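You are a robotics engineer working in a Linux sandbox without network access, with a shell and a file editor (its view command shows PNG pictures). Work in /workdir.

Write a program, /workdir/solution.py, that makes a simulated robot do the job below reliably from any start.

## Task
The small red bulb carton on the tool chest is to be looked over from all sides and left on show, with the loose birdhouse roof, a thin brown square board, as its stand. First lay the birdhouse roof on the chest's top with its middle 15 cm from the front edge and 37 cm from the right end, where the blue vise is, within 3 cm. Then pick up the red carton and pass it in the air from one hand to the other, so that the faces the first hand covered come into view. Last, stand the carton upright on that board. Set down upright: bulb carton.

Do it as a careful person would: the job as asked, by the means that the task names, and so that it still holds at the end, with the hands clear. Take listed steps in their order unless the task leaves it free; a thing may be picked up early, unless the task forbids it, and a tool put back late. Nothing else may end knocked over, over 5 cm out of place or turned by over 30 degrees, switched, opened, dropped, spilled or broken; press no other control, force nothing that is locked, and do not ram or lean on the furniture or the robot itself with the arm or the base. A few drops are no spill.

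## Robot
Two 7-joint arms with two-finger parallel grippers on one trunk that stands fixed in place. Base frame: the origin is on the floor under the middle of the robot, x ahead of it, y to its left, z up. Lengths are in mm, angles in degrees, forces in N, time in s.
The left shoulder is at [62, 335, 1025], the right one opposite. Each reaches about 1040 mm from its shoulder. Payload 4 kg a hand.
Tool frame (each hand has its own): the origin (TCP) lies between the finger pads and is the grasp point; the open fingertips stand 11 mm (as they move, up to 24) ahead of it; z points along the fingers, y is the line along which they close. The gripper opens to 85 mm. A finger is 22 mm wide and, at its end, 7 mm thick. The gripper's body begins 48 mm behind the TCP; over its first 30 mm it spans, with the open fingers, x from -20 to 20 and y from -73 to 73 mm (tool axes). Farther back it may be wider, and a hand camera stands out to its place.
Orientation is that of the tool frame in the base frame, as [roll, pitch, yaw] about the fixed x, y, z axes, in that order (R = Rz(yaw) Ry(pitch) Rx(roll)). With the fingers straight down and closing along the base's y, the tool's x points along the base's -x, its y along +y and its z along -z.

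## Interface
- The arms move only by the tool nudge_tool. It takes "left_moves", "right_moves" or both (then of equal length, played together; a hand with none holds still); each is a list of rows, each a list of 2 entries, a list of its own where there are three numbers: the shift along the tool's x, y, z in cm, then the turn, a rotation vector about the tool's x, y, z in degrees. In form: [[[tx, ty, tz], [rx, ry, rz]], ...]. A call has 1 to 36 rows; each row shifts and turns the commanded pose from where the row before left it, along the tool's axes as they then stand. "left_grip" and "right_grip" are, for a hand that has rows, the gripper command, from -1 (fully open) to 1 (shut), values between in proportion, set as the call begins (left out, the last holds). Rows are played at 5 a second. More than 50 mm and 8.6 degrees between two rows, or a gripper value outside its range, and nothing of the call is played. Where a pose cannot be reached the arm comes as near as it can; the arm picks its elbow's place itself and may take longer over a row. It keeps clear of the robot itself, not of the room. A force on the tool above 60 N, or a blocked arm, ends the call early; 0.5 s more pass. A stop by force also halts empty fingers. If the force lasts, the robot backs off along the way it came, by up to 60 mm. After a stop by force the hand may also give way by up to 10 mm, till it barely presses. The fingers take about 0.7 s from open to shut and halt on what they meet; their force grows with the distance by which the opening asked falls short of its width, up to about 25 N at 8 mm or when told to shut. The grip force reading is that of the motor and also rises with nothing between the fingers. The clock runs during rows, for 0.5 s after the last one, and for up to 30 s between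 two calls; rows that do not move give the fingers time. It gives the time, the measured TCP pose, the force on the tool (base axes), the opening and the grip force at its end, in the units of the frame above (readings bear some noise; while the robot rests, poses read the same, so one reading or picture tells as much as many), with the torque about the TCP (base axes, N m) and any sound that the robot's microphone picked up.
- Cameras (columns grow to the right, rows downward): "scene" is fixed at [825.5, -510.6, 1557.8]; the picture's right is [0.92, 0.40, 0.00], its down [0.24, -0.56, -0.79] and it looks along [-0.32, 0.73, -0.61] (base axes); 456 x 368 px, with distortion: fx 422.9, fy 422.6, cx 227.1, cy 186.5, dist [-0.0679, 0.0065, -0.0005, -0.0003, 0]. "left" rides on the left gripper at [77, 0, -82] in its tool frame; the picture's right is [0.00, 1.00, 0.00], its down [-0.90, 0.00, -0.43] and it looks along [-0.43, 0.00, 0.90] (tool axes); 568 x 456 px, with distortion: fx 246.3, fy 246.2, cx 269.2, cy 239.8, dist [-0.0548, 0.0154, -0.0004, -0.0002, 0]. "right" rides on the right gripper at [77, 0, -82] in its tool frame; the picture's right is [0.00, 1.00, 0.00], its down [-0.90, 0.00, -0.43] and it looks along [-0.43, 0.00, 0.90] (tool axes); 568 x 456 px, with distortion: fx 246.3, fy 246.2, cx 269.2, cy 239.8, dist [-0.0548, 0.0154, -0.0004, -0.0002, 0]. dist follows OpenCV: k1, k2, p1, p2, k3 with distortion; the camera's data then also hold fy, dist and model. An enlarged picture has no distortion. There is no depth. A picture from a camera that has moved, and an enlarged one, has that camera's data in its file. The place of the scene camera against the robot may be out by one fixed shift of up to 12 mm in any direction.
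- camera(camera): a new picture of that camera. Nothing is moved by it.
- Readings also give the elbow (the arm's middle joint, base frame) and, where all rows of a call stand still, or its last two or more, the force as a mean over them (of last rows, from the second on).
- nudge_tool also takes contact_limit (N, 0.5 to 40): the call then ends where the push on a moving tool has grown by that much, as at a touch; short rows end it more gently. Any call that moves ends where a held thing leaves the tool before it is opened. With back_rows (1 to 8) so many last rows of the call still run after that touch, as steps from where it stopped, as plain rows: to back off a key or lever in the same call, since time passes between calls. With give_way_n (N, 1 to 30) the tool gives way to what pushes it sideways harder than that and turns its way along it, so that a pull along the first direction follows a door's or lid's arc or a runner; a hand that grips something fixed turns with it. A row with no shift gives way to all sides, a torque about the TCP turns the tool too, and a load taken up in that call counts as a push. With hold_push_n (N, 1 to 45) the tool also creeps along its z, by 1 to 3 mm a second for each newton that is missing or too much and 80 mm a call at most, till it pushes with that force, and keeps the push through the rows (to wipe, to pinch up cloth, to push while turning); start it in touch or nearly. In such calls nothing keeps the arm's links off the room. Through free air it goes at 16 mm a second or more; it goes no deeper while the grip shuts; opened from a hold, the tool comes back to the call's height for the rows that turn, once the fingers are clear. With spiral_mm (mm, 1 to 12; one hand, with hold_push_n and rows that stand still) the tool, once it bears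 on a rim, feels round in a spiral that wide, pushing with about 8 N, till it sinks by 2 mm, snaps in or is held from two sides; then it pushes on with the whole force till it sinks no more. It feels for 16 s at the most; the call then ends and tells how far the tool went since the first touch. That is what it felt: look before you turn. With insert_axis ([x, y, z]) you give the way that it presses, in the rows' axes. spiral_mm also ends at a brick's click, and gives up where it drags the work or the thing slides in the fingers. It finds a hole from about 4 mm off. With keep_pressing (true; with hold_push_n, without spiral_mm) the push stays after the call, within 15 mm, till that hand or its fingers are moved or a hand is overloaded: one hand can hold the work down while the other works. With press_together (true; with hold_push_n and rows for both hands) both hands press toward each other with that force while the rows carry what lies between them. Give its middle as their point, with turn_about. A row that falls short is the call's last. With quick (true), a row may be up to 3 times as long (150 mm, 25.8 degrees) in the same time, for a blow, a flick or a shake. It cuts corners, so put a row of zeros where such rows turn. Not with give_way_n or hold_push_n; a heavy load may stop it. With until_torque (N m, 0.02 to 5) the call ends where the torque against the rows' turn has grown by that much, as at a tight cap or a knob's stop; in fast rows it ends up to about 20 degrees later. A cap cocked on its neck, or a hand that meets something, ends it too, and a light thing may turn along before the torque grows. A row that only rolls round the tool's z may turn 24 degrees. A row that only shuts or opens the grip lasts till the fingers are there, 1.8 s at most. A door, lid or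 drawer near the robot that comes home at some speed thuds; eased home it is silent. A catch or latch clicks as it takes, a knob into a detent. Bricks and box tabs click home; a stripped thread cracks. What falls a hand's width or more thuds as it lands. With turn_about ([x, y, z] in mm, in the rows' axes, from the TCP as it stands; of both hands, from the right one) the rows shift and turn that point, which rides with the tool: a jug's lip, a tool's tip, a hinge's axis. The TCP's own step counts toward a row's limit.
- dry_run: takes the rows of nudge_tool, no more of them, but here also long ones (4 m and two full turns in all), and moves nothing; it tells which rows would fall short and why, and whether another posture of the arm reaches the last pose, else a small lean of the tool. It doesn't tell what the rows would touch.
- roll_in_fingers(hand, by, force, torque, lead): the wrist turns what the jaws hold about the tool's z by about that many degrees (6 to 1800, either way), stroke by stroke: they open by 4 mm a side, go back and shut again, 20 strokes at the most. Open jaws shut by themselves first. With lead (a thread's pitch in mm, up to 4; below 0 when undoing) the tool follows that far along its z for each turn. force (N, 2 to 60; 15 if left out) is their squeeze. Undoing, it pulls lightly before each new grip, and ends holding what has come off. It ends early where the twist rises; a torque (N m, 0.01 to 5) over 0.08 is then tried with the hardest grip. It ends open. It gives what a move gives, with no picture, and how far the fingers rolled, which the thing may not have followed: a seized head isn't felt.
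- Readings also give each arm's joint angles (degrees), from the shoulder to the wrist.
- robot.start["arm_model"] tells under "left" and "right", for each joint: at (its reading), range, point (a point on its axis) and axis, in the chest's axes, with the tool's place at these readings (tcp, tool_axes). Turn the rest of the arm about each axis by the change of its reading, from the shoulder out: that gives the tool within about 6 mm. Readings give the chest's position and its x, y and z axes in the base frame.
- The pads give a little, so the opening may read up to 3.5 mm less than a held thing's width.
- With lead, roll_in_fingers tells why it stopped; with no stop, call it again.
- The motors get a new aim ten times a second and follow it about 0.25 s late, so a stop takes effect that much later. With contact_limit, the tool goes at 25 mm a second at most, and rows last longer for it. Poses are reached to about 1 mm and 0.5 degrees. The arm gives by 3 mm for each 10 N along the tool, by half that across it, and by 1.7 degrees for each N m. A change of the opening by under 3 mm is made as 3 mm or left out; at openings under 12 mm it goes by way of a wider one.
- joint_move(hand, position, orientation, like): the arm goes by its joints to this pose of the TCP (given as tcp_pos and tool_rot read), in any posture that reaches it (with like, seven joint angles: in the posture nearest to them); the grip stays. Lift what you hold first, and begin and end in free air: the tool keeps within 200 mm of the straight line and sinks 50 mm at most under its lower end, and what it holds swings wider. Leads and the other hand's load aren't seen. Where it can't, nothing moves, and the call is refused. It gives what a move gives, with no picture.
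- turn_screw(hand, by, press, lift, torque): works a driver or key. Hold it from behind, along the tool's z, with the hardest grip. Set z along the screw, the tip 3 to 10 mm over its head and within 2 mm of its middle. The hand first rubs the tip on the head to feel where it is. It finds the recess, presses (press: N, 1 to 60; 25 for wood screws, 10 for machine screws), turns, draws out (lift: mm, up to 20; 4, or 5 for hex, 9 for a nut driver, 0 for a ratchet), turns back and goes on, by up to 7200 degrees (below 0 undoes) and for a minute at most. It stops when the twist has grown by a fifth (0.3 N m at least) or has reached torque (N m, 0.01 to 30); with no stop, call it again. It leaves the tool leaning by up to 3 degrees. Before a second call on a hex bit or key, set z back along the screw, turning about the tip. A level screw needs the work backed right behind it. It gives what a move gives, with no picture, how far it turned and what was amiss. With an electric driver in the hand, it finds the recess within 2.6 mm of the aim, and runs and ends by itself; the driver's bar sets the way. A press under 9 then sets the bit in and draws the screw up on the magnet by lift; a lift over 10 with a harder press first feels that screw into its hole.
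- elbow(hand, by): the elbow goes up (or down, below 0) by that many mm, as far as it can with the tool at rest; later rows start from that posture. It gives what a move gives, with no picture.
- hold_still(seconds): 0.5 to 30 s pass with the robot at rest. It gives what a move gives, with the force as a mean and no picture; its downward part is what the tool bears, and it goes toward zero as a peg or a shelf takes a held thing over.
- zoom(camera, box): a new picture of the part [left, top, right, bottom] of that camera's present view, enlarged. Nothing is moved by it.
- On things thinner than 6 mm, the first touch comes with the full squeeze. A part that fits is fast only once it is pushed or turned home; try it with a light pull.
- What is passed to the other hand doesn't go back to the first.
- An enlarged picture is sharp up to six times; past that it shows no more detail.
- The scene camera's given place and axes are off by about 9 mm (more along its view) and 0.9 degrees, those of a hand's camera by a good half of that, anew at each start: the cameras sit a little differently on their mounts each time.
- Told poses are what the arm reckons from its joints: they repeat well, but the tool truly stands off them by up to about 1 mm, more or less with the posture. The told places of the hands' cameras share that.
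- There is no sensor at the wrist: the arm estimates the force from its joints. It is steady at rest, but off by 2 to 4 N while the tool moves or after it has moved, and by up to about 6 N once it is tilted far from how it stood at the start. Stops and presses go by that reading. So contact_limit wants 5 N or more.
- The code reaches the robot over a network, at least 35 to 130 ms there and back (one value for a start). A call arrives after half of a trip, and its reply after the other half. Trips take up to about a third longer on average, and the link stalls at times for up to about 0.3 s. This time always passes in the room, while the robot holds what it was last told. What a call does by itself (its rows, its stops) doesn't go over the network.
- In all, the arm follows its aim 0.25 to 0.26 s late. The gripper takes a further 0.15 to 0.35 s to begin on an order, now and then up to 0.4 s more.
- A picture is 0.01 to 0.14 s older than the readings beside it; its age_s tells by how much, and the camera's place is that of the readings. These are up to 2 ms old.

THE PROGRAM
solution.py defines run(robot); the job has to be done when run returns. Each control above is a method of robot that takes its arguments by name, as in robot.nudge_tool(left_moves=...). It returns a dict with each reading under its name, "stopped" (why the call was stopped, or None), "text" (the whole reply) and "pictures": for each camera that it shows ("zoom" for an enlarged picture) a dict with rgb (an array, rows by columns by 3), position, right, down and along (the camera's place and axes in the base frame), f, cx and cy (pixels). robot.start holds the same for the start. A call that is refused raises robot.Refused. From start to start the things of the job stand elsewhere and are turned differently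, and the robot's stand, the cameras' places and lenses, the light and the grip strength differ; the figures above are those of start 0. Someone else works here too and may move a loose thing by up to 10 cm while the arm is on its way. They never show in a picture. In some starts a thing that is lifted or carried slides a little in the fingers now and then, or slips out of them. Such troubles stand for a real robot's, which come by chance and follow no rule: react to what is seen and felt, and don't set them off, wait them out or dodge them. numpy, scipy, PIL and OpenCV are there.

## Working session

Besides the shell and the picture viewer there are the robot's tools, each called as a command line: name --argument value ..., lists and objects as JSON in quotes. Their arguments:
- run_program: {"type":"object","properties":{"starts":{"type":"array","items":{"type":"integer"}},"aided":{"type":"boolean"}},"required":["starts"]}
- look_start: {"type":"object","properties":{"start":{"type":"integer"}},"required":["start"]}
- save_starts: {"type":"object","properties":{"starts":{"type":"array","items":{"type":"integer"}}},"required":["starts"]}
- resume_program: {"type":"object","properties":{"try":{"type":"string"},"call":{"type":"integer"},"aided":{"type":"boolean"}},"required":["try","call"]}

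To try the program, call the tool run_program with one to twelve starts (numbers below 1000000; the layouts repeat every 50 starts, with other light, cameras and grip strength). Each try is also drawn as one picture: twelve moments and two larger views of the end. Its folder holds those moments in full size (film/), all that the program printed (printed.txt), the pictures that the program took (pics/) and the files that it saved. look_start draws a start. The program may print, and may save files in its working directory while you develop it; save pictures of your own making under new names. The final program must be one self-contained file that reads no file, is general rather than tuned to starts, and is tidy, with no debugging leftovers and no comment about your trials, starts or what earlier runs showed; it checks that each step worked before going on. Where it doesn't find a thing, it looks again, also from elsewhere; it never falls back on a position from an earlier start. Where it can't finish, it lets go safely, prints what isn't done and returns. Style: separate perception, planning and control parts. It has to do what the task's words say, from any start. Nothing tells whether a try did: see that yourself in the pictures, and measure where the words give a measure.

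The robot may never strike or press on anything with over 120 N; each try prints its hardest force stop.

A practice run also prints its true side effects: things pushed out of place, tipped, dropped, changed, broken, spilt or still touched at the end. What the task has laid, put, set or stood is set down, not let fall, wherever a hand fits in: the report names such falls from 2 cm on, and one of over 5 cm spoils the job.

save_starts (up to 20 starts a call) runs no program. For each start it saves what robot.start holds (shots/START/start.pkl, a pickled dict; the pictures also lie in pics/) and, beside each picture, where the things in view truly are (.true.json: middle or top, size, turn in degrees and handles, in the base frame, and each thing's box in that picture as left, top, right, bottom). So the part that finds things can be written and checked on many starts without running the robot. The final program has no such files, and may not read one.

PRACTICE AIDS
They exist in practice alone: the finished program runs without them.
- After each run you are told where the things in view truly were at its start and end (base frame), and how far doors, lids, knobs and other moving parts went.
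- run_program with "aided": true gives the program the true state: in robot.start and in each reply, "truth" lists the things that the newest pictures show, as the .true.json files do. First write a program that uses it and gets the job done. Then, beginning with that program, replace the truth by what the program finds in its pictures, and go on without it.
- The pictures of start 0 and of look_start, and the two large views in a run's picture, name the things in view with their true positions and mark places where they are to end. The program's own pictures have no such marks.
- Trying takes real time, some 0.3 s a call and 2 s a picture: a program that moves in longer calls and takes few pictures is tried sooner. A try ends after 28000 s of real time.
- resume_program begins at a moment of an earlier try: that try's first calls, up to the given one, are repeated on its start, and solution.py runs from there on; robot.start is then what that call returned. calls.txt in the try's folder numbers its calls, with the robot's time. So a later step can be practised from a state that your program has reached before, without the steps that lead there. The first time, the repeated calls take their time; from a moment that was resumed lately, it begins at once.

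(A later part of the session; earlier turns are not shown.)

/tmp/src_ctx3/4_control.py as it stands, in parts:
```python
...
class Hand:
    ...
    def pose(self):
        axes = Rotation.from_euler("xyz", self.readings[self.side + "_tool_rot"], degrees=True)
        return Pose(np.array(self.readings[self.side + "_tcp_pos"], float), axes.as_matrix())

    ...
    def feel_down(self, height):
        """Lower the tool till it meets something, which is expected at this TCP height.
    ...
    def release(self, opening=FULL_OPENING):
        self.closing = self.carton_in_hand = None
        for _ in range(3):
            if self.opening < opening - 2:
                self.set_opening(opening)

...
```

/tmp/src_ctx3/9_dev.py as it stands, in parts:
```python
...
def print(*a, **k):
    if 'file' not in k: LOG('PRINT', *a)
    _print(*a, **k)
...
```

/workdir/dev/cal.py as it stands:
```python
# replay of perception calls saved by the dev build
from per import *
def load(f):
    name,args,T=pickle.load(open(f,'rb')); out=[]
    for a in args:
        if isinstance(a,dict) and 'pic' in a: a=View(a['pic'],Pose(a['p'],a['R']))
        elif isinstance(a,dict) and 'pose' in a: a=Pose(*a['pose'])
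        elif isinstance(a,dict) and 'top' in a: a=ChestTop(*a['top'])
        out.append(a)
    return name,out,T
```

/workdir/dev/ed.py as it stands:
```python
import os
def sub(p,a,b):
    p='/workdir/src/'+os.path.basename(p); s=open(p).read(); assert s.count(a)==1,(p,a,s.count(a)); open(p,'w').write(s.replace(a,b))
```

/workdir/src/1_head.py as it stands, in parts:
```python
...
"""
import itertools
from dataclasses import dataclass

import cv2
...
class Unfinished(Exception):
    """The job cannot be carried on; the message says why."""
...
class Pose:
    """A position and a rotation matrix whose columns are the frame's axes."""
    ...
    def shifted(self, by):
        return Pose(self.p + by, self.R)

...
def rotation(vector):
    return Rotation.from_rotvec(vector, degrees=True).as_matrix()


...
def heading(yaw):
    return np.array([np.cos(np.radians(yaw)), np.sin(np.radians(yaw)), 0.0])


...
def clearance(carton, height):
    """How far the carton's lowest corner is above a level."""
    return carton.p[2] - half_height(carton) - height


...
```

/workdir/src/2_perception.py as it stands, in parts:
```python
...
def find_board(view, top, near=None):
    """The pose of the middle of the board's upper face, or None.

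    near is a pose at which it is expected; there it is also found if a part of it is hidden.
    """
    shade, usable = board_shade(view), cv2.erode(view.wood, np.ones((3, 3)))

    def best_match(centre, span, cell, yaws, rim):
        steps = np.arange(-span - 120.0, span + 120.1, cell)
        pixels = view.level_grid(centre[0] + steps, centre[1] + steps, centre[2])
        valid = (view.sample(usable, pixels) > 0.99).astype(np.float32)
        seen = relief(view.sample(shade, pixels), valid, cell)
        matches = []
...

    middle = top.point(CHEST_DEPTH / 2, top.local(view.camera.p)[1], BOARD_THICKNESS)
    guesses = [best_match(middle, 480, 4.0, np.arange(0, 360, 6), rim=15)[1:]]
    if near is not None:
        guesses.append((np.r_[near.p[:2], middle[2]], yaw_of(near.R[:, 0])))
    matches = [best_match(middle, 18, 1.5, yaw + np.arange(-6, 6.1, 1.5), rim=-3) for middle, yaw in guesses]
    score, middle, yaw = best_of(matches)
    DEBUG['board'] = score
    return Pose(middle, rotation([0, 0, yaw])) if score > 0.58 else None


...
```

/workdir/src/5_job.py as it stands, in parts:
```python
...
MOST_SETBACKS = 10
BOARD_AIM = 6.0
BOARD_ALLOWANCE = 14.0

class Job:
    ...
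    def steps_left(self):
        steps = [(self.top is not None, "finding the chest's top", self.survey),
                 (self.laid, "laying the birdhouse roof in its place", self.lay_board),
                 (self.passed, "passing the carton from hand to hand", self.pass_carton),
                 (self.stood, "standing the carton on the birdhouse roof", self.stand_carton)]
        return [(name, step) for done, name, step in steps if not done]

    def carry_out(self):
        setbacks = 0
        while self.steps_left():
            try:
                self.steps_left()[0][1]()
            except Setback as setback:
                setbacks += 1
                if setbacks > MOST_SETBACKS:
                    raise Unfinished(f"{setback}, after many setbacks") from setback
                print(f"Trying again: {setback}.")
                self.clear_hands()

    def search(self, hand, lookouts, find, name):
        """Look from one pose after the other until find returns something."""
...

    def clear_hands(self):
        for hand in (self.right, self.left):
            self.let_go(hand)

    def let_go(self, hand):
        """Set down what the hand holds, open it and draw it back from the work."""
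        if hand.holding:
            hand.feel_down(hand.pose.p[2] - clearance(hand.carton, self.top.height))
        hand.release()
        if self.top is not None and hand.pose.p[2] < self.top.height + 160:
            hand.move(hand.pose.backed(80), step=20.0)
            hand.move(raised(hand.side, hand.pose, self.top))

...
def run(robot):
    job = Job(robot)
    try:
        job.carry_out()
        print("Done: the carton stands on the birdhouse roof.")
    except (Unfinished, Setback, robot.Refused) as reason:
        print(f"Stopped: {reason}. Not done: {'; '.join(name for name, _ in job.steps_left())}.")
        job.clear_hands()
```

run_program --starts '[19,20,21,22,23,24,25,26,28,29]' --aided true

```text
start 19: the program ran to its end; ended at 143 s after 102 calls; force stops 0; side effects: none; picture: runs/025_start19/film.png
truly, at the start (base frame, mm): birdhouse roof middle [805.0, 82.0, 935.0], turned -137.0 degrees; tool chest top top [805.0, 530.0, 930.0], turned -90.0 degrees; bulb box middle [866.0, 308.0, 985.0], turned -176.0 degrees; bench vise screw middle [540.0, -305.0, 1003.0], turned to 3780.0 degrees (shut 0.0, open 7200.0); bench vise jaw middle [647.0, -330.0, 1009.0], slid to 42.0 (shut 0.0, open 80.0)
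truly, at the end (base frame, mm): birdhouse roof middle [720.0, -89.0, 935.0], turned -142.0 degrees; tool chest top top [805.0, 530.0, 930.0], turned -90.0 degrees; bulb box middle [718.0, -87.0, 996.0], turned 90.0 degrees; bench vise screw middle [540.0, -305.0, 1003.0], turned to 3780.0 degrees (shut 0.0, open 7200.0); bench vise jaw middle [647.0, -330.0, 1009.0], slid to 42.0 (shut 0.0, open 80.0); pencil middle [973.0, -141.0, 1000.0], turned -6.0 degrees; marker middle [973.0, -165.0, 1000.0], turned 5.0 degrees; pen cup middle [985.0, -153.0, 980.0], turned 0.0 degrees; marker middle [997.0, -141.0, 1000.0], turned -15.0 degrees; marker middle [997.0, -165.0, 1000.0], turned -47.0 degrees; yard tool battery middle [938.0, -345.0, 1074.0], turned 0.0 degrees; big battery charger middle [938.0, -345.0, 975.0], turned 0.0 degrees
truly, parts that move: bench vise screw turns from 0 (shut) to 7200 (open) degrees: 3780 at the start, 3780 to 3780 on the way, 3780 at the end; bench vise jaw slides from 0 (shut) to 80 (open) mm: 42 at the start, 42 to 42 on the way, 42 at the end; tool chest key turns from 0 (shut) to 90 (open) degrees: -0 at the start, -0 to -0 on the way, -0 at the end; top wide chest drawer slides from 0 (shut) to 340 (open) mm: 0 at the start, 0 to 0 on the way, 0 at the end; power station switch turns from 0 (shut) to 50 (open) degrees: 50 at the start, 50 to 50 on the way, 50 at the end; fourth wide chest drawer slides from 0 (shut) to 340 (open) mm: 0 at the start, 0 to 0 on the way, 0 at the end
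Done: the carton stands on the birdhouse roof.

start 20: the program ran to its end; ended at 126 s after 91 calls; force stops 0; side effects: none; picture: runs/025_start20/film.png
truly, at the start (base frame, mm): birdhouse roof middle [635.0, 44.0, 935.0], turned -157.0 degrees; tool chest top top [755.0, 580.0, 930.0], turned -90.0 degrees; bulb box middle [600.0, 534.0, 985.0], turned -61.0 degrees; bench vise screw middle [490.0, -255.0, 1003.0], turned to 3780.0 degrees (shut 0.0, open 7200.0); bench vise jaw middle [597.0, -280.0, 1009.0], slid to 42.0 (shut 0.0, open 80.0)
truly, at the end (base frame, mm): birdhouse roof middle [671.0, -40.0, 935.0], turned -157.0 degrees; tool chest top top [755.0, 580.0, 930.0], turned -90.0 degrees; bulb box middle [670.0, -40.0, 996.0], turned -180.0 degrees; bench vise screw middle [490.0, -255.0, 1003.0], turned to 3780.0 degrees (shut 0.0, open 7200.0); bench vise jaw middle [597.0, -280.0, 1009.0], slid to 42.0 (shut 0.0, open 80.0); marker middle [821.0, -82.0, 1000.0], turned -39.0 degrees; pencil middle [821.0, -58.0, 1000.0], turned -46.0 degrees; marker middle [845.0, -58.0, 1000.0], turned -57.0 degrees; pen cup middle [833.0, -70.0, 980.0], turned 0.0 degrees; marker middle [845.0, -82.0, 1000.0], turned -50.0 degrees; yard tool battery middle [888.0, -295.0, 1074.0], turned 0.0 degrees; big battery charger middle [888.0, -295.0, 975.0], turned 0.0 degrees
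truly, parts that move: bench vise screw turns from 0 (shut) to 7200 (open) degrees: 3780 at the start, 3780 to 3780 on the way, 3780 at the end; bench vise jaw slides from 0 (shut) to 80 (open) mm: 42 at the start, 42 to 42 on the way, 42 at the end; tool chest key turns from 0 (shut) to 90 (open) degrees: -0 at the start, -0 to -0 on the way, -0 at the end; top wide chest drawer slides from 0 (shut) to 340 (open) mm: 0 at the start, 0 to 0 on the way, 0 at the end; fourth wide chest drawer slides from 0 (shut) to 340 (open) mm: 0 at the start, 0 to 0 on the way, 0 at the end; third wide chest drawer slides from 0 (shut) to 340 (open) mm: 0 at the start, 0 to 0 on the way, 0 at the end; power station switch turns from 0 (shut) to 50 (open) degrees: 50 at the start, 50 to 50 on the way, 50 at the end
Done: the carton stands on the birdhouse roof.

start 21: the program ran to its end; ended at 131 s after 92 calls; force stops 0; side effects: none; picture: runs/025_start21/film.png
truly, at the start (base frame, mm): birdhouse roof middle [656.0, 62.0, 935.0], turned -65.0 degrees; tool chest top top [805.0, 530.0, 930.0], turned -90.0 degrees; bulb box middle [833.0, 382.0, 985.0], turned 153.0 degrees; bench vise screw middle [540.0, -305.0, 1003.0], turned to 3780.0 degrees (shut 0.0, open 7200.0); bench vise jaw middle [647.0, -330.0, 1009.0], slid to 42.0 (shut 0.0, open 80.0)
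truly, at the end (base frame, mm): birdhouse roof middle [720.0, -84.0, 935.0], turned -63.0 degrees; bulb box middle [719.0, -87.0, 996.0], turned 90.0 degrees; bench vise jaw middle [647.0, -330.0, 1009.0], slid to 42.0 (shut 0.0, open 80.0); tool chest key middle [582.0, 400.0, 879.0], turned to -0.0 degrees (shut 0.0, open 90.0); marker middle [973.0, -16.0, 1000.0], turned -32.0 degrees; pencil middle [973.0, 8.0, 1000.0], turned -47.0 degrees; marker middle [997.0, -16.0, 1000.0], turned -36.0 degrees; pen cup middle [985.0, -4.0, 980.0], turned 0.0 degrees; marker middle [997.0, 8.0, 1000.0], turned -26.0 degrees; yard tool battery middle [938.0, -345.0, 1074.0], turned 0.0 degrees; big battery charger middle [938.0, -345.0, 975.0], turned 0.0 degrees
truly, parts that move: bench vise screw turns from 0 (shut) to 7200 (open) degrees: 3780 at the start, 3780 to 3780 on the way, 3780 at the end; bench vise jaw slides from 0 (shut) to 80 (open) mm: 42 at the start, 42 to 42 on the way, 42 at the end; tool chest key turns from 0 (shut) to 90 (open) degrees: -0 at the start, -0 to -0 on the way, -0 at the end; top wide chest drawer slides from 0 (shut) to 340 (open) mm: 0 at the start, 0 to 0 on the way, 0 at the end; fourth wide chest drawer slides from 0 (shut) to 340 (open) mm: 0 at the start, 0 to 0 on the way, 0 at the end; third wide chest drawer slides from 0 (shut) to 340 (open) mm: 0 at the start, 0 to 0 on the way, 0 at the end; power station switch turns from 0 (shut) to 50 (open) degrees: 50 at the start, 50 to 50 on the way, 50 at the end
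Done: the carton stands on the birdhouse roof.

start 22: the program ran to its end; ended at 134 s after 97 calls; force stops 0; side effects: none; picture: runs/025_start22/film.png
truly, at the start (base frame, mm): birdhouse roof middle [714.0, 85.0, 935.0], turned -51.0 degrees; bulb box middle [681.0, 328.0, 985.0], turned 166.0 degrees; bench vise screw middle [540.0, -305.0, 1003.0], turned to 3780.0 degrees (shut 0.0, open 7200.0); bench vise jaw middle [647.0, -330.0, 1009.0], slid to 42.0 (shut 0.0, open 80.0)
truly, at the end (base frame, mm): birdhouse roof middle [724.0, -82.0, 935.0], turned -50.0 degrees; tool chest top top [805.0, 530.0, 930.0], turned -90.0 degrees; bulb box middle [723.0, -82.0, 996.0], turned 90.0 degrees; bench vise jaw middle [647.0, -330.0, 1009.0], slid to 42.0 (shut 0.0, open 80.0); marker middle [867.0, -132.0, 1000.0], turned -33.0 degrees; pencil middle [867.0, -108.0, 1000.0], turned -24.0 degrees; marker middle [891.0, -108.0, 1000.0], turned -51.0 degrees; pen cup middle [879.0, -120.0, 980.0], turned 0.0 degrees; marker middle [891.0, -132.0, 1000.0], turned -27.0 degrees; yard tool battery middle [938.0, -345.0, 1074.0], turned 0.0 degrees; big battery charger middle [938.0, -345.0, 975.0], turned 0.0 degrees
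truly, parts that move: bench vise screw turns from 0 (shut) to 7200 (open) degrees: 3780 at the start, 3780 to 3780 on the way, 3780 at the end; bench vise jaw slides from 0 (shut) to 80 (open) mm: 42 at the start, 42 to 42 on the way, 42 at the end; tool chest key turns from 0 (shut) to 90 (open) degrees: -0 at the start, -0 to -0 on the way, -0 at the end; top wide chest drawer slides from 0 (shut) to 340 (open) mm: 0 at the start, 0 to 0 on the way, 0 at the end; fourth wide chest drawer slides from 0 (shut) to 340 (open) mm: 0 at the start, 0 to 0 on the way, 0 at the end; third wide chest drawer slides from 0 (shut) to 340 (open) mm: 0 at the start, 0 to 0 on the way, 0 at the end; power station switch turns from 0 (shut) to 50 (open) degrees: 50 at the start, 50 to 50 on the way, 50 at the end
Done: the carton stands on the birdhouse roof.

start 23: the program ran to its end; ended at 120 s after 91 calls; force stops 0; side effects: none; picture: runs/025_start23/film.png
truly, at the start (base frame, mm): birdhouse roof middle [615.0, 43.0, 935.0], turned -45.0 degrees; bulb box middle [802.0, 246.0, 985.0], turned -73.0 degrees; bench vise screw middle [490.0, -305.0, 1003.0], turned to 3780.0 degrees (shut 0.0, open 7200.0); bench vise jaw middle [597.0, -330.0, 1009.0], slid to 42.0 (shut 0.0, open 80.0); tool chest key middle [532.0, 400.0, 879.0], turned to -0.0 degrees (shut 0.0, open 90.0)
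truly, at the end (base frame, mm): birdhouse roof middle [671.0, -84.0, 935.0], turned -46.0 degrees; tool chest top top [755.0, 530.0, 930.0], turned -90.0 degrees; bulb box middle [670.0, -86.0, 996.0], turned 179.0 degrees; bench vise jaw middle [597.0, -330.0, 1009.0], slid to 42.0 (shut 0.0, open 80.0); pencil middle [923.0, -167.0, 1000.0], turned -42.0 degrees; marker middle [923.0, -191.0, 1000.0], turned -50.0 degrees; marker middle [947.0, -167.0, 1000.0], turned -106.0 degrees; pen cup middle [935.0, -179.0, 980.0], turned 0.0 degrees; marker middle [947.0, -191.0, 1000.0], turned -43.0 degrees; yard tool battery middle [888.0, -345.0, 1074.0], turned 0.0 degrees; big battery charger middle [888.0, -345.0, 975.0], turned 0.0 degrees
truly, parts that move: bench vise screw turns from 0 (shut) to 7200 (open) degrees: 3780 at the start, 3780 to 3780 on the way, 3780 at the end; bench vise jaw slides from 0 (shut) to 80 (open) mm: 42 at the start, 42 to 42 on the way, 42 at the end; tool chest key turns from 0 (shut) to 90 (open) degrees: -0 at the start, -0 to -0 on the way, -0 at the end; top wide chest drawer slides from 0 (shut) to 340 (open) mm: 0 at the start, 0 to 0 on the way, 0 at the end; fourth wide chest drawer slides from 0 (shut) to 340 (open) mm: 0 at the start, 0 to 0 on the way, 0 at the end; power station switch turns from 0 (shut) to 50 (open) degrees: 50 at the start, 50 to 50 on the way, 50 at the end
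Done: the carton stands on the birdhouse roof.

start 24: the program ran to its end; ended at 121 s after 92 calls; force stops 0; side effects: none; picture: runs/025_start24/film.png
truly, at the start (base frame, mm): birdhouse roof middle [708.0, 9.0, 935.0], turned 35.0 degrees; bulb box middle [688.0, 429.0, 985.0], turned -155.0 degrees; bench vise screw middle [540.0, -305.0, 1003.0], turned to 3780.0 degrees (shut 0.0, open 7200.0); bench vise jaw middle [647.0, -330.0, 1009.0], slid to 42.0 (shut 0.0, open 80.0)
truly, at the end (base frame, mm): birdhouse roof middle [716.0, -85.0, 935.0], turned 35.0 degrees; tool chest top top [805.0, 530.0, 930.0], turned -90.0 degrees; bulb box middle [718.0, -85.0, 996.0], turned 90.0 degrees; bench vise screw middle [540.0, -305.0, 1003.0], turned to 3780.0 degrees (shut 0.0, open 7200.0); bench vise jaw middle [647.0, -330.0, 1009.0], slid to 42.0 (shut 0.0, open 80.0); marker middle [862.0, -132.0, 1000.0], turned -10.0 degrees; pencil middle [862.0, -108.0, 1000.0], turned -54.0 degrees; marker middle [886.0, -108.0, 1000.0], turned -23.0 degrees; pen cup middle [874.0, -120.0, 980.0], turned 0.0 degrees; marker middle [886.0, -132.0, 1000.0], turned -33.0 degrees; yard tool battery middle [938.0, -345.0, 1074.0], turned 0.0 degrees; big battery charger middle [938.0, -345.0, 975.0], turned 0.0 degrees
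truly, parts that move: bench vise screw turns from 0 (shut) to 7200 (open) degrees: 3780 at the start, 3780 to 3780 on the way, 3780 at the end; bench vise jaw slides from 0 (shut) to 80 (open) mm: 42 at the start, 42 to 42 on the way, 42 at the end; tool chest key turns from 0 (shut) to 90 (open) degrees: -0 at the start, -0 to -0 on the way, -0 at the end; top wide chest drawer slides from 0 (shut) to 340 (open) mm: 0 at the start, 0 to 0 on the way, 0 at the end; fourth wide chest drawer slides from 0 (shut) to 340 (open) mm: 0 at the start, 0 to 0 on the way, 0 at the end; third wide chest drawer slides from 0 (shut) to 340 (open) mm: 0 at the start, 0 to 0 on the way, 0 at the end; power station switch turns from 0 (shut) to 50 (open) degrees: 50 at the start, 50 to 50 on the way, 50 at the end
Done: the carton stands on the birdhouse roof.

start 25: the program ran to its end; ended at 148 s after 105 calls; force stops 0; side effects: none; picture: runs/025_start25/film.png
truly, at the start (base frame, mm): birdhouse roof middle [760.0, 202.0, 935.0], turned 31.0 degrees; tool chest top top [805.0, 580.0, 930.0], turned -90.0 degrees; bulb box middle [851.0, 390.0, 985.0], turned 96.0 degrees; bench vise screw middle [540.0, -255.0, 1003.0], turned to 3780.0 degrees (shut 0.0, open 7200.0); bench vise jaw middle [647.0, -280.0, 1009.0], slid to 42.0 (shut 0.0, open 80.0)
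truly, at the end (base frame, mm): birdhouse roof middle [719.0, -37.0, 935.0], turned 32.0 degrees; tool chest top top [805.0, 580.0, 930.0], turned -90.0 degrees; bulb box middle [721.0, -39.0, 996.0], turned 0.0 degrees; bench vise screw middle [540.0, -255.0, 1003.0], turned to 3780.0 degrees (shut 0.0, open 7200.0); bench vise jaw middle [647.0, -280.0, 1009.0], slid to 42.0 (shut 0.0, open 80.0); marker middle [867.0, -82.0, 1000.0], turned -24.0 degrees; pencil middle [867.0, -58.0, 1000.0], turned -33.0 degrees; marker middle [891.0, -58.0, 1000.0], turned -36.0 degrees; pen cup middle [879.0, -70.0, 980.0], turned 0.0 degrees; marker middle [891.0, -82.0, 1000.0], turned -45.0 degrees; yard tool battery middle [938.0, -295.0, 1074.0], turned 0.0 degrees; big battery charger middle [938.0, -295.0, 975.0], turned 0.0 degrees
truly, parts that move: bench vise screw turns from 0 (shut) to 7200 (open) degrees: 3780 at the start, 3780 to 3780 on the way, 3780 at the end; bench vise jaw slides from 0 (shut) to 80 (open) mm: 42 at the start, 42 to 42 on the way, 42 at the end; tool chest key turns from 0 (shut) to 90 (open) degrees: -0 at the start, -0 to -0 on the way, -0 at the end; top wide chest drawer slides from 0 (shut) to 340 (open) mm: 0 at the start, 0 to 0 on the way, 0 at the end; fourth wide chest drawer slides from 0 (shut) to 340 (open) mm: 0 at the start, 0 to 0 on the way, 0 at the end; power station switch turns from 0 (shut) to 50 (open) degrees: 50 at the start, 50 to 50 on the way, 50 at the end
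Done: the carton stands on the birdhouse roof.

start 26: the program ran to its end; ended at 142 s after 103 calls; force stops 0; side effects: none; picture: runs/025_start26/film.png
truly, at the start (base frame, mm): birdhouse roof middle [831.0, 154.0, 935.0], turned 22.0 degrees; tool chest top top [855.0, 530.0, 930.0], turned -90.0 degrees; bulb box middle [831.0, 433.0, 985.0], turned 54.0 degrees; bench vise screw middle [590.0, -305.0, 1003.0], turned to 3780.0 degrees (shut 0.0, open 7200.0); tool chest key middle [632.0, 400.0, 879.0], turned to -0.0 degrees (shut 0.0, open 90.0); bench vise jaw middle [697.0, -330.0, 1009.0], slid to 42.0 (shut 0.0, open 80.0)
truly, at the end (base frame, mm): birdhouse roof middle [770.0, -84.0, 935.0], turned 22.0 degrees; tool chest top top [855.0, 530.0, 930.0], turned -90.0 degrees; bulb box middle [773.0, -84.0, 996.0], turned 1.0 degrees; bench vise screw middle [590.0, -305.0, 1003.0], turned to 3780.0 degrees (shut 0.0, open 7200.0); bench vise jaw middle [697.0, -330.0, 1009.0], slid to 42.0 (shut 0.0, open 80.0); marker middle [956.0, -132.0, 1000.0], turned -33.0 degrees; pencil middle [956.0, -108.0, 1000.0], turned -39.0 degrees; marker middle [980.0, -108.0, 1000.0], turned -36.0 degrees; pen cup middle [968.0, -120.0, 980.0], turned 0.0 degrees; marker middle [980.0, -132.0, 1000.0], turned -57.0 degrees; yard tool battery middle [988.0, -345.0, 1074.0], turned 0.0 degrees; big battery charger middle [988.0, -345.0, 975.0], turned 0.0 degrees
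truly, parts that move: bench vise screw turns from 0 (shut) to 7200 (open) degrees: 3780 at the start, 3780 to 3780 on the way, 3780 at the end; tool chest key turns from 0 (shut) to 90 (open) degrees: -0 at the start, -0 to -0 on the way, -0 at the end; bench vise jaw slides from 0 (shut) to 80 (open) mm: 42 at the start, 42 to 42 on the way, 42 at the end; top wide chest drawer slides from 0 (shut) to 340 (open) mm: 0 at the start, 0 to 0 on the way, 0 at the end; fourth wide chest drawer slides from 0 (shut) to 340 (open) mm: 0 at the start, 0 to 0 on the way, 0 at the end; power station switch turns from 0 (shut) to 50 (open) degrees: 50 at the start, 50 to 50 on the way, 50 at the end; third wide chest drawer slides from 0 (shut) to 340 (open) mm: 0 at the start, 0 to 0 on the way, 0 at the end
Done: the carton stands on the birdhouse roof.

start 28: the program ran to its end; ended at 123 s after 93 calls; force stops 0; side effects: none; picture: runs/025_start28/film.png
truly, at the start (base frame, mm): birdhouse roof middle [750.0, 104.0, 935.0], turned 62.0 degrees; tool chest top top [855.0, 530.0, 930.0], turned -90.0 degrees; bulb box middle [917.0, 341.0, 985.0], turned 3.0 degrees; bench vise screw middle [590.0, -305.0, 1003.0], turned to 3780.0 degrees (shut 0.0, open 7200.0); bench vise jaw middle [697.0, -330.0, 1009.0], slid to 42.0 (shut 0.0, open 80.0); tool chest key middle [632.0, 400.0, 879.0], turned to -0.0 degrees (shut 0.0, open 90.0)
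truly, at the end (base frame, mm): birdhouse roof middle [767.0, -86.0, 935.0], turned 62.0 degrees; tool chest top top [855.0, 530.0, 930.0], turned -90.0 degrees; bulb box middle [767.0, -84.0, 996.0], turned -90.0 degrees; bench vise screw middle [590.0, -305.0, 1003.0], turned to 3780.0 degrees (shut 0.0, open 7200.0); bench vise jaw middle [697.0, -330.0, 1009.0], slid to 42.0 (shut 0.0, open 80.0); pencil middle [1023.0, -157.0, 1000.0], turned -31.0 degrees; marker middle [1023.0, -181.0, 1000.0], turned -24.0 degrees; marker middle [1047.0, -157.0, 1000.0], turned -47.0 degrees; pen cup middle [1035.0, -169.0, 980.0], turned 0.0 degrees; marker middle [1047.0, -181.0, 1000.0], turned -40.0 degrees; yard tool battery middle [988.0, -345.0, 1074.0], turned 0.0 degrees; big battery charger middle [988.0, -345.0, 975.0], turned 0.0 degrees
truly, parts that move: bench vise screw turns from 0 (shut) to 7200 (open) degrees: 3780 at the start, 3780 to 3780 on the way, 3780 at the end; bench vise jaw slides from 0 (shut) to 80 (open) mm: 42 at the start, 42 to 42 on the way, 42 at the end; tool chest key turns from 0 (shut) to 90 (open) degrees: -0 at the start, -0 to -0 on the way, -0 at the end; top wide chest drawer slides from 0 (shut) to 340 (open) mm: 0 at the start, 0 to 0 on the way, 0 at the end; fourth wide chest drawer slides from 0 (shut) to 340 (open) mm: 0 at the start, 0 to 0 on the way, 0 at the end; power station switch turns from 0 (shut) to 50 (open) degrees: 50 at the start, 50 to 50 on the way, 50 at the end
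Done: the carton stands on the birdhouse roof.

start 29: the program ran to its end; ended at 126 s after 95 calls; force stops 0; side effects: none; picture: runs/025_start29/film.png
truly, at the start (base frame, mm): birdhouse roof middle [585.0, -59.0, 935.0], turned 105.0 degrees; tool chest top top [755.0, 530.0, 930.0], turned -90.0 degrees; bulb box middle [670.0, 274.0, 985.0], turned -154.0 degrees; bench vise screw middle [490.0, -305.0, 1003.0], turned to 3780.0 degrees (shut 0.0, open 7200.0); bench vise jaw middle [597.0, -330.0, 1009.0], slid to 42.0 (shut 0.0, open 80.0); tool chest key middle [532.0, 400.0, 879.0], turned to -0.0 degrees (shut 0.0, open 90.0)
truly, at the end (base frame, mm): birdhouse roof middle [668.0, -85.0, 935.0], turned 106.0 degrees; tool chest top top [755.0, 530.0, 930.0], turned -90.0 degrees; bulb box middle [672.0, -82.0, 996.0], turned 90.0 degrees; bench vise screw middle [490.0, -305.0, 1003.0], turned to 3780.0 degrees (shut 0.0, open 7200.0); bench vise jaw middle [597.0, -330.0, 1009.0], slid to 42.0 (shut 0.0, open 80.0); pencil middle [923.0, -201.0, 1000.0], turned -48.0 degrees; marker middle [923.0, -225.0, 1000.0], turned -26.0 degrees; marker middle [947.0, -201.0, 1000.0], turned -31.0 degrees; pen cup middle [935.0, -213.0, 980.0], turned 0.0 degrees; yard tool battery middle [888.0, -345.0, 1074.0], turned 0.0 degrees; marker middle [947.0, -225.0, 1000.0], turned -35.0 degrees; big battery charger middle [888.0, -345.0, 975.0], turned 0.0 degrees
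truly, parts that move: bench vise screw turns from 0 (shut) to 7200 (open) degrees: 3780 at the start, 3780 to 3780 on the way, 3780 at the end; bench vise jaw slides from 0 (shut) to 80 (open) mm: 42 at the start, 42 to 42 on the way, 42 at the end; tool chest key turns from 0 (shut) to 90 (open) degrees: -0 at the start, -0 to -0 on the way, -0 at the end; top wide chest drawer slides from 0 (shut) to 340 (open) mm: 0 at the start, 0 to 0 on the way, 0 at the end; fourth wide chest drawer slides from 0 (shut) to 340 (open) mm: 0 at the start, 0 to 0 on the way, 0 at the end; third wide chest drawer slides from 0 (shut) to 340 (open) mm: 0 at the start, 0 to 0 on the way, 0 at the end; power station switch turns from 0 (shut) to 50 (open) degrees: 50 at the start, 50 to 50 on the way, 50 at the end
Done: the carton stands on the birdhouse roof.
```

```bash
cd /workdir; cat dev/trouble.py; python3 dev/trouble.py 025
```

```text
# dev/trouble.py RUN...: moved things, slides in the fingers, grip forces, mount fallbacks
import sys,glob,re,numpy as np
for d in sum((sorted(glob.glob(f'/workdir/runs/{r}_start*'),key=lambda d:int(d.split('start')[1])) for r in sys.argv[1:]),[]):
    L=open(d+'/log.txt').read().splitlines(); out=[]; tcp={}; held={}; last=''; pos={}; F=[]; rel={}; gr={}
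    for l in L:
        m=re.search(r'\[ *(\d+) +[\d.]+\] (nudge|joint) ([lr]) \d+ (\{.*\})? *\[([^\]]*)\].* op ([\d.]+) ([\d.]+)',l)
        if m:
            h=m[3]; tcp[h]=np.array(m[5].split(),float); last=l; held[h]=float(m[7])>5
            if 'grip' in l and held[h]: F.append(float(m[7]))
            if not held[h]: rel.pop(h,None)
        m=re.search(r'\[ *(\d+) .*TRUTH (bulb box|birdhouse roof) \[([^\]]*)\] (\S+) (\S+)',l)
        if m:
            p=np.array(m[3].split(','),float); o=pos.get(m[2]); pos[m[2]]=p
            if o is None: continue
            if m[2]=='birdhouse roof':
                if 'hold_push' not in last and np.linalg.norm(p-o)>4: out.append(f'c{m[1]} board moved {p-o}')
            elif not any(held.values()):
                if np.linalg.norm(p-o)>6: out.append(f'c{m[1]} carton moved {p-o} tilt {m[5]}')
            else:
                for h in held:
                    if held[h]:
                        z=p[2]-tcp[h][2]
                        if h in rel and abs(z-rel[h][0])+abs(float(m[5])-rel[h][1])>4.5: out.append(f'c{m[1]} {h} slid {z-rel[h][0]:.0f} tilt {m[5]}')
                        rel[h]=z,float(m[5])
    mn=''.join('-' if 'None' in l else '+' for l in L if 'find_mount' in l)
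    mm=[float(x) for l in L for x in re.findall(r"'merit': ([\d.]+)",l)]; bb=[float(x) for l in L for x in re.findall(r"'board': ([\d.]+)",l)]
    print(d.split('/')[-1],'F',F,mn,'merit>=%.2f board>=%.2f'%(min(mm or [9]),min(bb or [9])),'; '.join(out), '| OOR' if any('OUT-OF' in l for l in L) else '', '| NONE' if any('None' in l and 'mount' not in l for l in L) else '')
025_start19 F [12.3, 13.1] ++ merit>=1.02 board>=0.64   
025_start20 F [9.4, 15.1, 14.7] ++ merit>=1.07 board>=0.69   
025_start21 F [11.1, 12.7] ++ merit>=1.06 board>=0.62   
025_start22 F [8.4, 12.3, 8.9, 13.5] ++ merit>=1.08 board>=0.63 c52 l slid -15 tilt 1; c55 l slid -4 tilt 0  
025_start23 F [10.6, 17.9, 16.5] ++ merit>=1.08 board>=0.68   
025_start24 F [14.3, 14.8] ++ merit>=1.00 board>=0.67   
025_start25 F [11.7, 17.3] +-+ merit>=1.10 board>=0.66   
025_start26 F [15.1, 14.9] ++ merit>=1.06 board>=0.69 c63 l slid -1 tilt 5  
025_start28 F [9.5, 14.9, 11.1] ++ merit>=1.06 board>=0.65   
025_start29 F [8.4, 13.2, 11.1] ++ merit>=1.07 board>=0.72   
```

View /workdir/runs/025_start25/film.png

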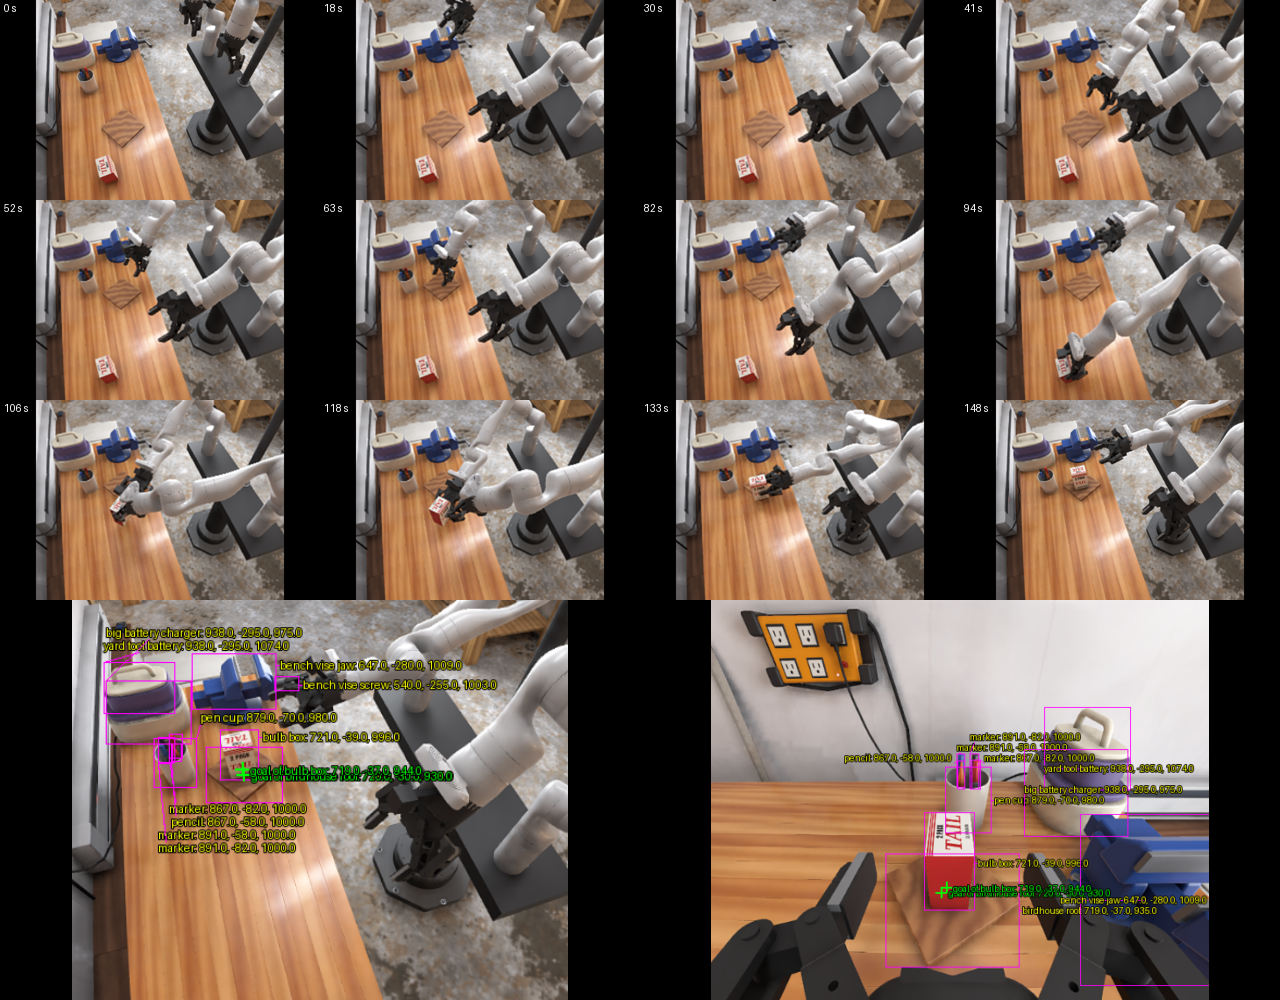

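```bash
cd /workdir/dev; cat > t_bnear.py <<'E'
import os; os.environ['OMP_NUM_THREADS']=os.environ['OPENBLAS_NUM_THREADS']='1'
from cal import *
import multiprocessing as mp, cal, per
cv2.setNumThreads(1)
def one(f):
    n,a,T=load(f); t=T['birdhouse roof']
    if len(a)<3 or a[2] is None: return None
    S=[]
    old=per.best_of
    def spy(m):
        S.append([x[0] for x in m]); return old(m)
    per.best_of=spy
    b=find_board(*a); true=S[-1]
    if np.linalg.norm((a[2].p-t['centre'])[:2])>15: per.best_of=old; return None
    fal=[]
    for d in (32,45,60,90):
        for yaw in range(0,360,45):
            find_board(a[0],a[1],a[2].shifted(d*heading(yaw+d)*1.0)); fal.append((d,S[-1][1]))
    per.best_of=old
    return f.split('runs/')[1][:16],true,np.nan if b is None else np.linalg.norm((b.p-t['centre'])[:2]),[max(s for dd,s in fal if dd==d) for d in (32,45,60,90)]
fs=[sorted(glob.glob(d+'/c*_find_board.pkl'))[-1] for r in ('016','017','018','025') for d in glob.glob(f'/workdir/runs/{r}_start*')]
with mp.Pool(os.cpu_count()) as p: rows=[r for r in p.map(one,fs) if r]
for r in sorted(rows,key=lambda r:max(r[1])): print(r[0],np.round(r[1],2).tolist(),'%.1f'%r[2],np.round(r[3],2).tolist())
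E
time python3 t_bnear.py
```

```text
025_start21/c090 [0.61, 0.62] 5.5 [0.6, 0.37, 0.43, 0.42]
025_start22/c095 [0.44, 0.63] 7.6 [0.59, 0.33, 0.34, 0.36]
016_start0/c094_ [0.63, 0.63] 4.1 [0.57, 0.33, 0.4, 0.3]
025_start19/c100 [0.64, 0.64] 2.9 [0.62, 0.54, 0.28, 0.34]
025_start28/c091 [0.65, 0.65] 0.9 [0.6, 0.5, 0.5, 0.42]
018_start13/c090 [0.65, 0.65] 2.5 [0.62, 0.35, 0.38, 0.33]
025_start25/c103 [0.66, 0.66] 6.3 [0.62, 0.46, 0.48, 0.34]
017_start12/c099 [0.67, 0.67] 5.9 [0.63, 0.37, 0.37, 0.4]
017_start3/c089_ [0.67, 0.67] 1.4 [0.54, 0.41, 0.52, 0.51]
018_start15/c092 [0.67, 0.67] 3.5 [0.64, 0.49, 0.49, 0.41]
025_start24/c090 [0.67, 0.67] 1.3 [0.64, 0.47, 0.45, 0.38]
018_start18/c089 [0.68, 0.68] 3.5 [0.63, 0.44, 0.44, 0.33]
017_start8/c088_ [0.68, 0.68] 2.7 [0.67, 0.47, 0.4, 0.31]
025_start23/c089 [0.68, 0.68] 3.4 [0.62, 0.36, 0.33, 0.39]
025_start20/c089 [0.69, 0.68] 2.5 [0.66, 0.47, 0.39, 0.32]
025_start26/c101 [0.69, 0.69] 3.1 [0.61, 0.47, 0.47, 0.43]
017_start5/c090_ [0.71, 0.71] 4.5 [0.69, 0.56, 0.38, 0.37]
017_start11/c093 [0.71, 0.71] 2.5 [0.63, 0.54, 0.54, 0.35]
025_start29/c093 [0.72, 0.72] 0.8 [0.61, 0.5, 0.49, 0.46]
017_start9/c093_ [0.72, 0.73] 1.4 [0.64, 0.47, 0.42, 0.43]
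018_start10/c089 [0.73, 0.72] 3.9 [0.63, 0.42, 0.42, 0.37]
018_start16/c091 [0.74, 0.75] 1.9 [0.66, 0.41, 0.41, 0.37]
017_start7/c093_ [0.76, 0.76] 3.5 [0.68, 0.48, 0.47, 0.35]
018_start14/c094 [0.77, 0.77] 2.9 [0.69, 0.52, 0.51, 0.42]
real	2m24.628s
user	4m31.150s
sys	0m2.264s
```

```bash
cd /workdir; python3 - <<'E'
import glob,re,numpy as np
np.set_printoptions(precision=1,suppress=True)
for d in sorted(glob.glob('runs/025_start*')+glob.glob('runs/01[78]_start*')):
    L=open(d+'/log.txt').read().splitlines()
    g=[np.array(re.search(r'goal \[([^\]]*)\]',l)[1].split(),float) for l in L if 'find_top ' in l and 'goal' in l][0]
    B=[(np.array(m[1].split(),float),np.array(m[2].split(),float)) for l in L for m in [re.search(r'find_board \[([^\]]*)\] err \[([^\]]*)\]',l)] if m]
    if len(B)<4: continue
    print(d[5:],'laid',(B[-3][0]-g)[:2],'| mid',(B[-2][0]-g)[:2],'err',B[-2][1],'| end',(B[-1][0]-g)[:2],'err',B[-1][1])
E
```

```text
017_start10 laid [ 35.8 204.1] | mid [0.1 3.3] err [-1.2 -0.5  2.6] | end [1.  3.5] err [-0.3 -0.3  0.1]
017_start11 laid [3.6 2.7] | mid [3.6 4.2] err [ 1.8  2.8 -1.2] | end [3.6 2.7] err [ 1.8  1.3 -1.2]
017_start12 laid [-0.5  1.6] | mid [-0.5  3.1] err [ 1.5 -2.7 -0.2] | end [-0.5  0.1] err [ 1.5 -5.7 -0.2]
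017_start3 laid [2.7 1.3] | mid [4.2 2.8] err [2.9 1.1 1.3] | end [2.7 1.3] err [ 1.4 -0.4  1.3]
017_start5 laid [2.4 2.3] | mid [2.4 5.3] err [2.2 4.4 0.6] | end [0.9 5.3] err [0.7 4.4 0.6]
017_start7 laid [3.1 1.8] | mid [1.6 1.8] err [-0.4 -1.9 -0. ] | end [-1.4  4.8] err [-3.4  1.1 -0. ]
017_start8 laid [1.7 1.4] | mid [ 1.7 -0.1] err [ 0.4  0.7 -0.6] | end [-1.3 -0.1] err [-2.6  0.7 -0.6]
017_start9 laid [1.7 3.4] | mid [3.2 3.4] err [ 2.9  0.1 -0.3] | end [0.2 1.9] err [-0.1 -1.4 -0.3]
018_start10 laid [3.5 3.2] | mid [3.5 1.7] err [ 0.1 -1.3  0.1] | end [0.5 3.2] err [-2.9  0.2  0.1]
018_start13 laid [-3.   1.7] | mid [-3.   3.2] err [ 1.3  0.2 -0.1] | end [-3.   1.7] err [ 1.3 -1.3 -0.1]
018_start14 laid [1.6 3. ] | mid [1.6 1.5] err [ 2.9  0.1 -0.7] | end [1.6 1.5] err [ 2.9  0.1 -0.7]
018_start15 laid [4.6 3. ] | mid [4.6 4.5] err [ 6.5  0.1 -0.7] | end [1.6 4.5] err [ 3.5  0.1 -0.7]
018_start16 laid [-0.5  3.2] | mid [-0.5  3.2] err [ 1.7  1.8 -0.2] | end [-2.   3.2] err [ 0.2  1.8 -0.2]
018_start18 laid [ 4.  -1.2] | mid [4.  0.3] err [ 3.   1.3 -0.5] | end [ 4.  -2.7] err [ 3.  -1.7 -0.5]
025_start19 laid [-0.3  0.8] | mid [0.2 0.6] err [-2.   1.2 -0.4] | end [-0.3  0.8] err [-2.5  1.4 -0.4]
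025_start20 laid [0.1 1.1] | mid [1.6 1.1] err [ 1.9 -0.2 -0.7] | end [-2.5  2.4] err [-2.2  1.1 -0.7]
025_start21 laid [-0.5  3.7] | mid [-1.6  4.2] err [-1.4  0.  -0.1] | end [-0.5  9.7] err [-0.3  5.5 -0.1]
025_start22 laid [2.6 3.4] | mid [2.6 1.9] err [-1.7 -4.2 -0. ] | end [ 2.6 -1.1] err [-2.7 -7.2 -0. ]
025_start23 laid [1.5 0. ] | mid [3. 0.] err [2.6 0.4 0.4] | end [ 2.4 -3.2] err [ 2.  -2.8  0.4]
025_start24 laid [1.5 3. ] | mid [-0.9  2.2] err [ 1.4 -1.8  0.1] | end [-1.5  3. ] err [ 0.8 -1.   0.1]
025_start25 laid [1.6 1.9] | mid [2. 1.] err [ 5.1 -3.6  0.8] | end [1.6 0.4] err [ 4.7 -4.2  0.8]
025_start26 laid [-0.5  2.3] | mid [-0.5  4.2] err [4.6 0.2 0.3] | end [-2.   3.8] err [ 3.1 -0.2  0.3]
025_start28 laid [0. 3.] | mid [0. 3.] err [ 1.  -0.6  0.6] | end [-1.   2.7] err [ 0.  -0.9  0.6]
025_start29 laid [-0.4  4.8] | mid [-0.9  4.3] err [ 1.7  2.8 -0.1] | end [-1.9  1.8] err [ 0.7  0.3 -0.1]
```

```bash
cd /workdir; python3 - <<'E'
import sys; sys.path.insert(0,'dev')
from ed import sub
H,P,L,C,J=('1_head.py','2_perception.py','3_planning.py','4_control.py','5_job.py')
sub(P,'''    return Pose(middle, rotation([0, 0, yaw])) if score > 0.58 else None
''','''    as_expected = near is not None and np.linalg.norm(middle - near.p) < 15
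    return Pose(middle, rotation([0, 0, yaw])) if score > (0.5 if as_expected else 0.58) else None
''')
sub(P,'''    near is a pose at which it is expected; there it is also found if a part of it is hidden.
''','''    near is a pose at which it is expected; there it is also found if much of it is hidden.
''')
sub(J,'BOARD_ALLOWANCE = 14.0','BOARD_ALLOWANCE = 15.0')
sub(J,'''        setbacks = 0
        while self.steps_left():
            try:
                self.steps_left()[0][1]()
            except Setback as setback:
                setbacks += 1
                if setbacks > MOST_SETBACKS:
                    raise Unfinished(f"{setback}, after many setbacks") from setback
                print(f"Trying again: {setback}.")
                self.clear_hands()
''','''        for setbacks in range(MOST_SETBACKS):
            try:
                if setbacks:
                    self.let_go(self.right)
                    self.let_go(self.left)
                while self.steps_left():
                    _, step = self.steps_left()[0]
                    step()
                return
            except Setback as setback:
                print(f"Setback: {setback}.")
        raise Unfinished("there were too many setbacks")
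''')
sub(J,'''    def clear_hands(self):
        for hand in (self.right, self.left):
            self.let_go(hand)

''','')
sub(J,'''            hand.feel_down(hand.pose.p[2] - clearance(hand.carton, self.top.height))
        hand.release()
''','''            with suppress(Setback):
                hand.feel_down(hand.pose.p[2] - clearance(hand.carton, self.top.height))
        hand.release()
''')
sub(J,'''    except (Unfinished, Setback, robot.Refused) as reason:
        print(f"Stopped: {reason}. Not done: {'; '.join(name for name, _ in job.steps_left())}.")
        job.clear_hands()
''','''    except (Unfinished, robot.Refused) as reason:
        for hand in (job.right, job.left):
            with suppress(Setback, robot.Refused):
                job.let_go(hand)
        print(f"Stopped: {reason}. Not done: {'; '.join(name for name, _ in job.steps_left())}.")
''')
sub(H,'''import itertools
''','''import itertools
from contextlib import suppress
''')
E
dev/build.sh; awk 'length>105{print FILENAME": "FNR": "length}' solution.py; python3 - <<'E'
import re,ast
s=open('/workdir/solution.py').read()
t=ast.parse(s)
names=set()
for n in ast.walk(t):
    if isinstance(n,(ast.FunctionDef,ast.ClassDef)): names.add(n.name)
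for n in t.body:
    if isinstance(n,ast.Assign):
        for x in ast.walk(n.targets[0]):
            if isinstance(x,ast.Name): names.add(x.id)
print([n for n in names if len(re.findall(r'\b'+n+r'\b',s))<2])
E
python3 -m pyflakes solution.py 2>&1 | head
```

```text
1345 lines
solution.py: 292: 106
solution.py: 409: 108
solution.py: 440: 110
solution.py: 451: 109
solution.py: 564: 108
solution.py: 589: 111
solution.py: 870: 108
solution.py: 1314: 108
solution.py: 1331: 106
['__matmul__']
python3.13: No module named pyflakes
```

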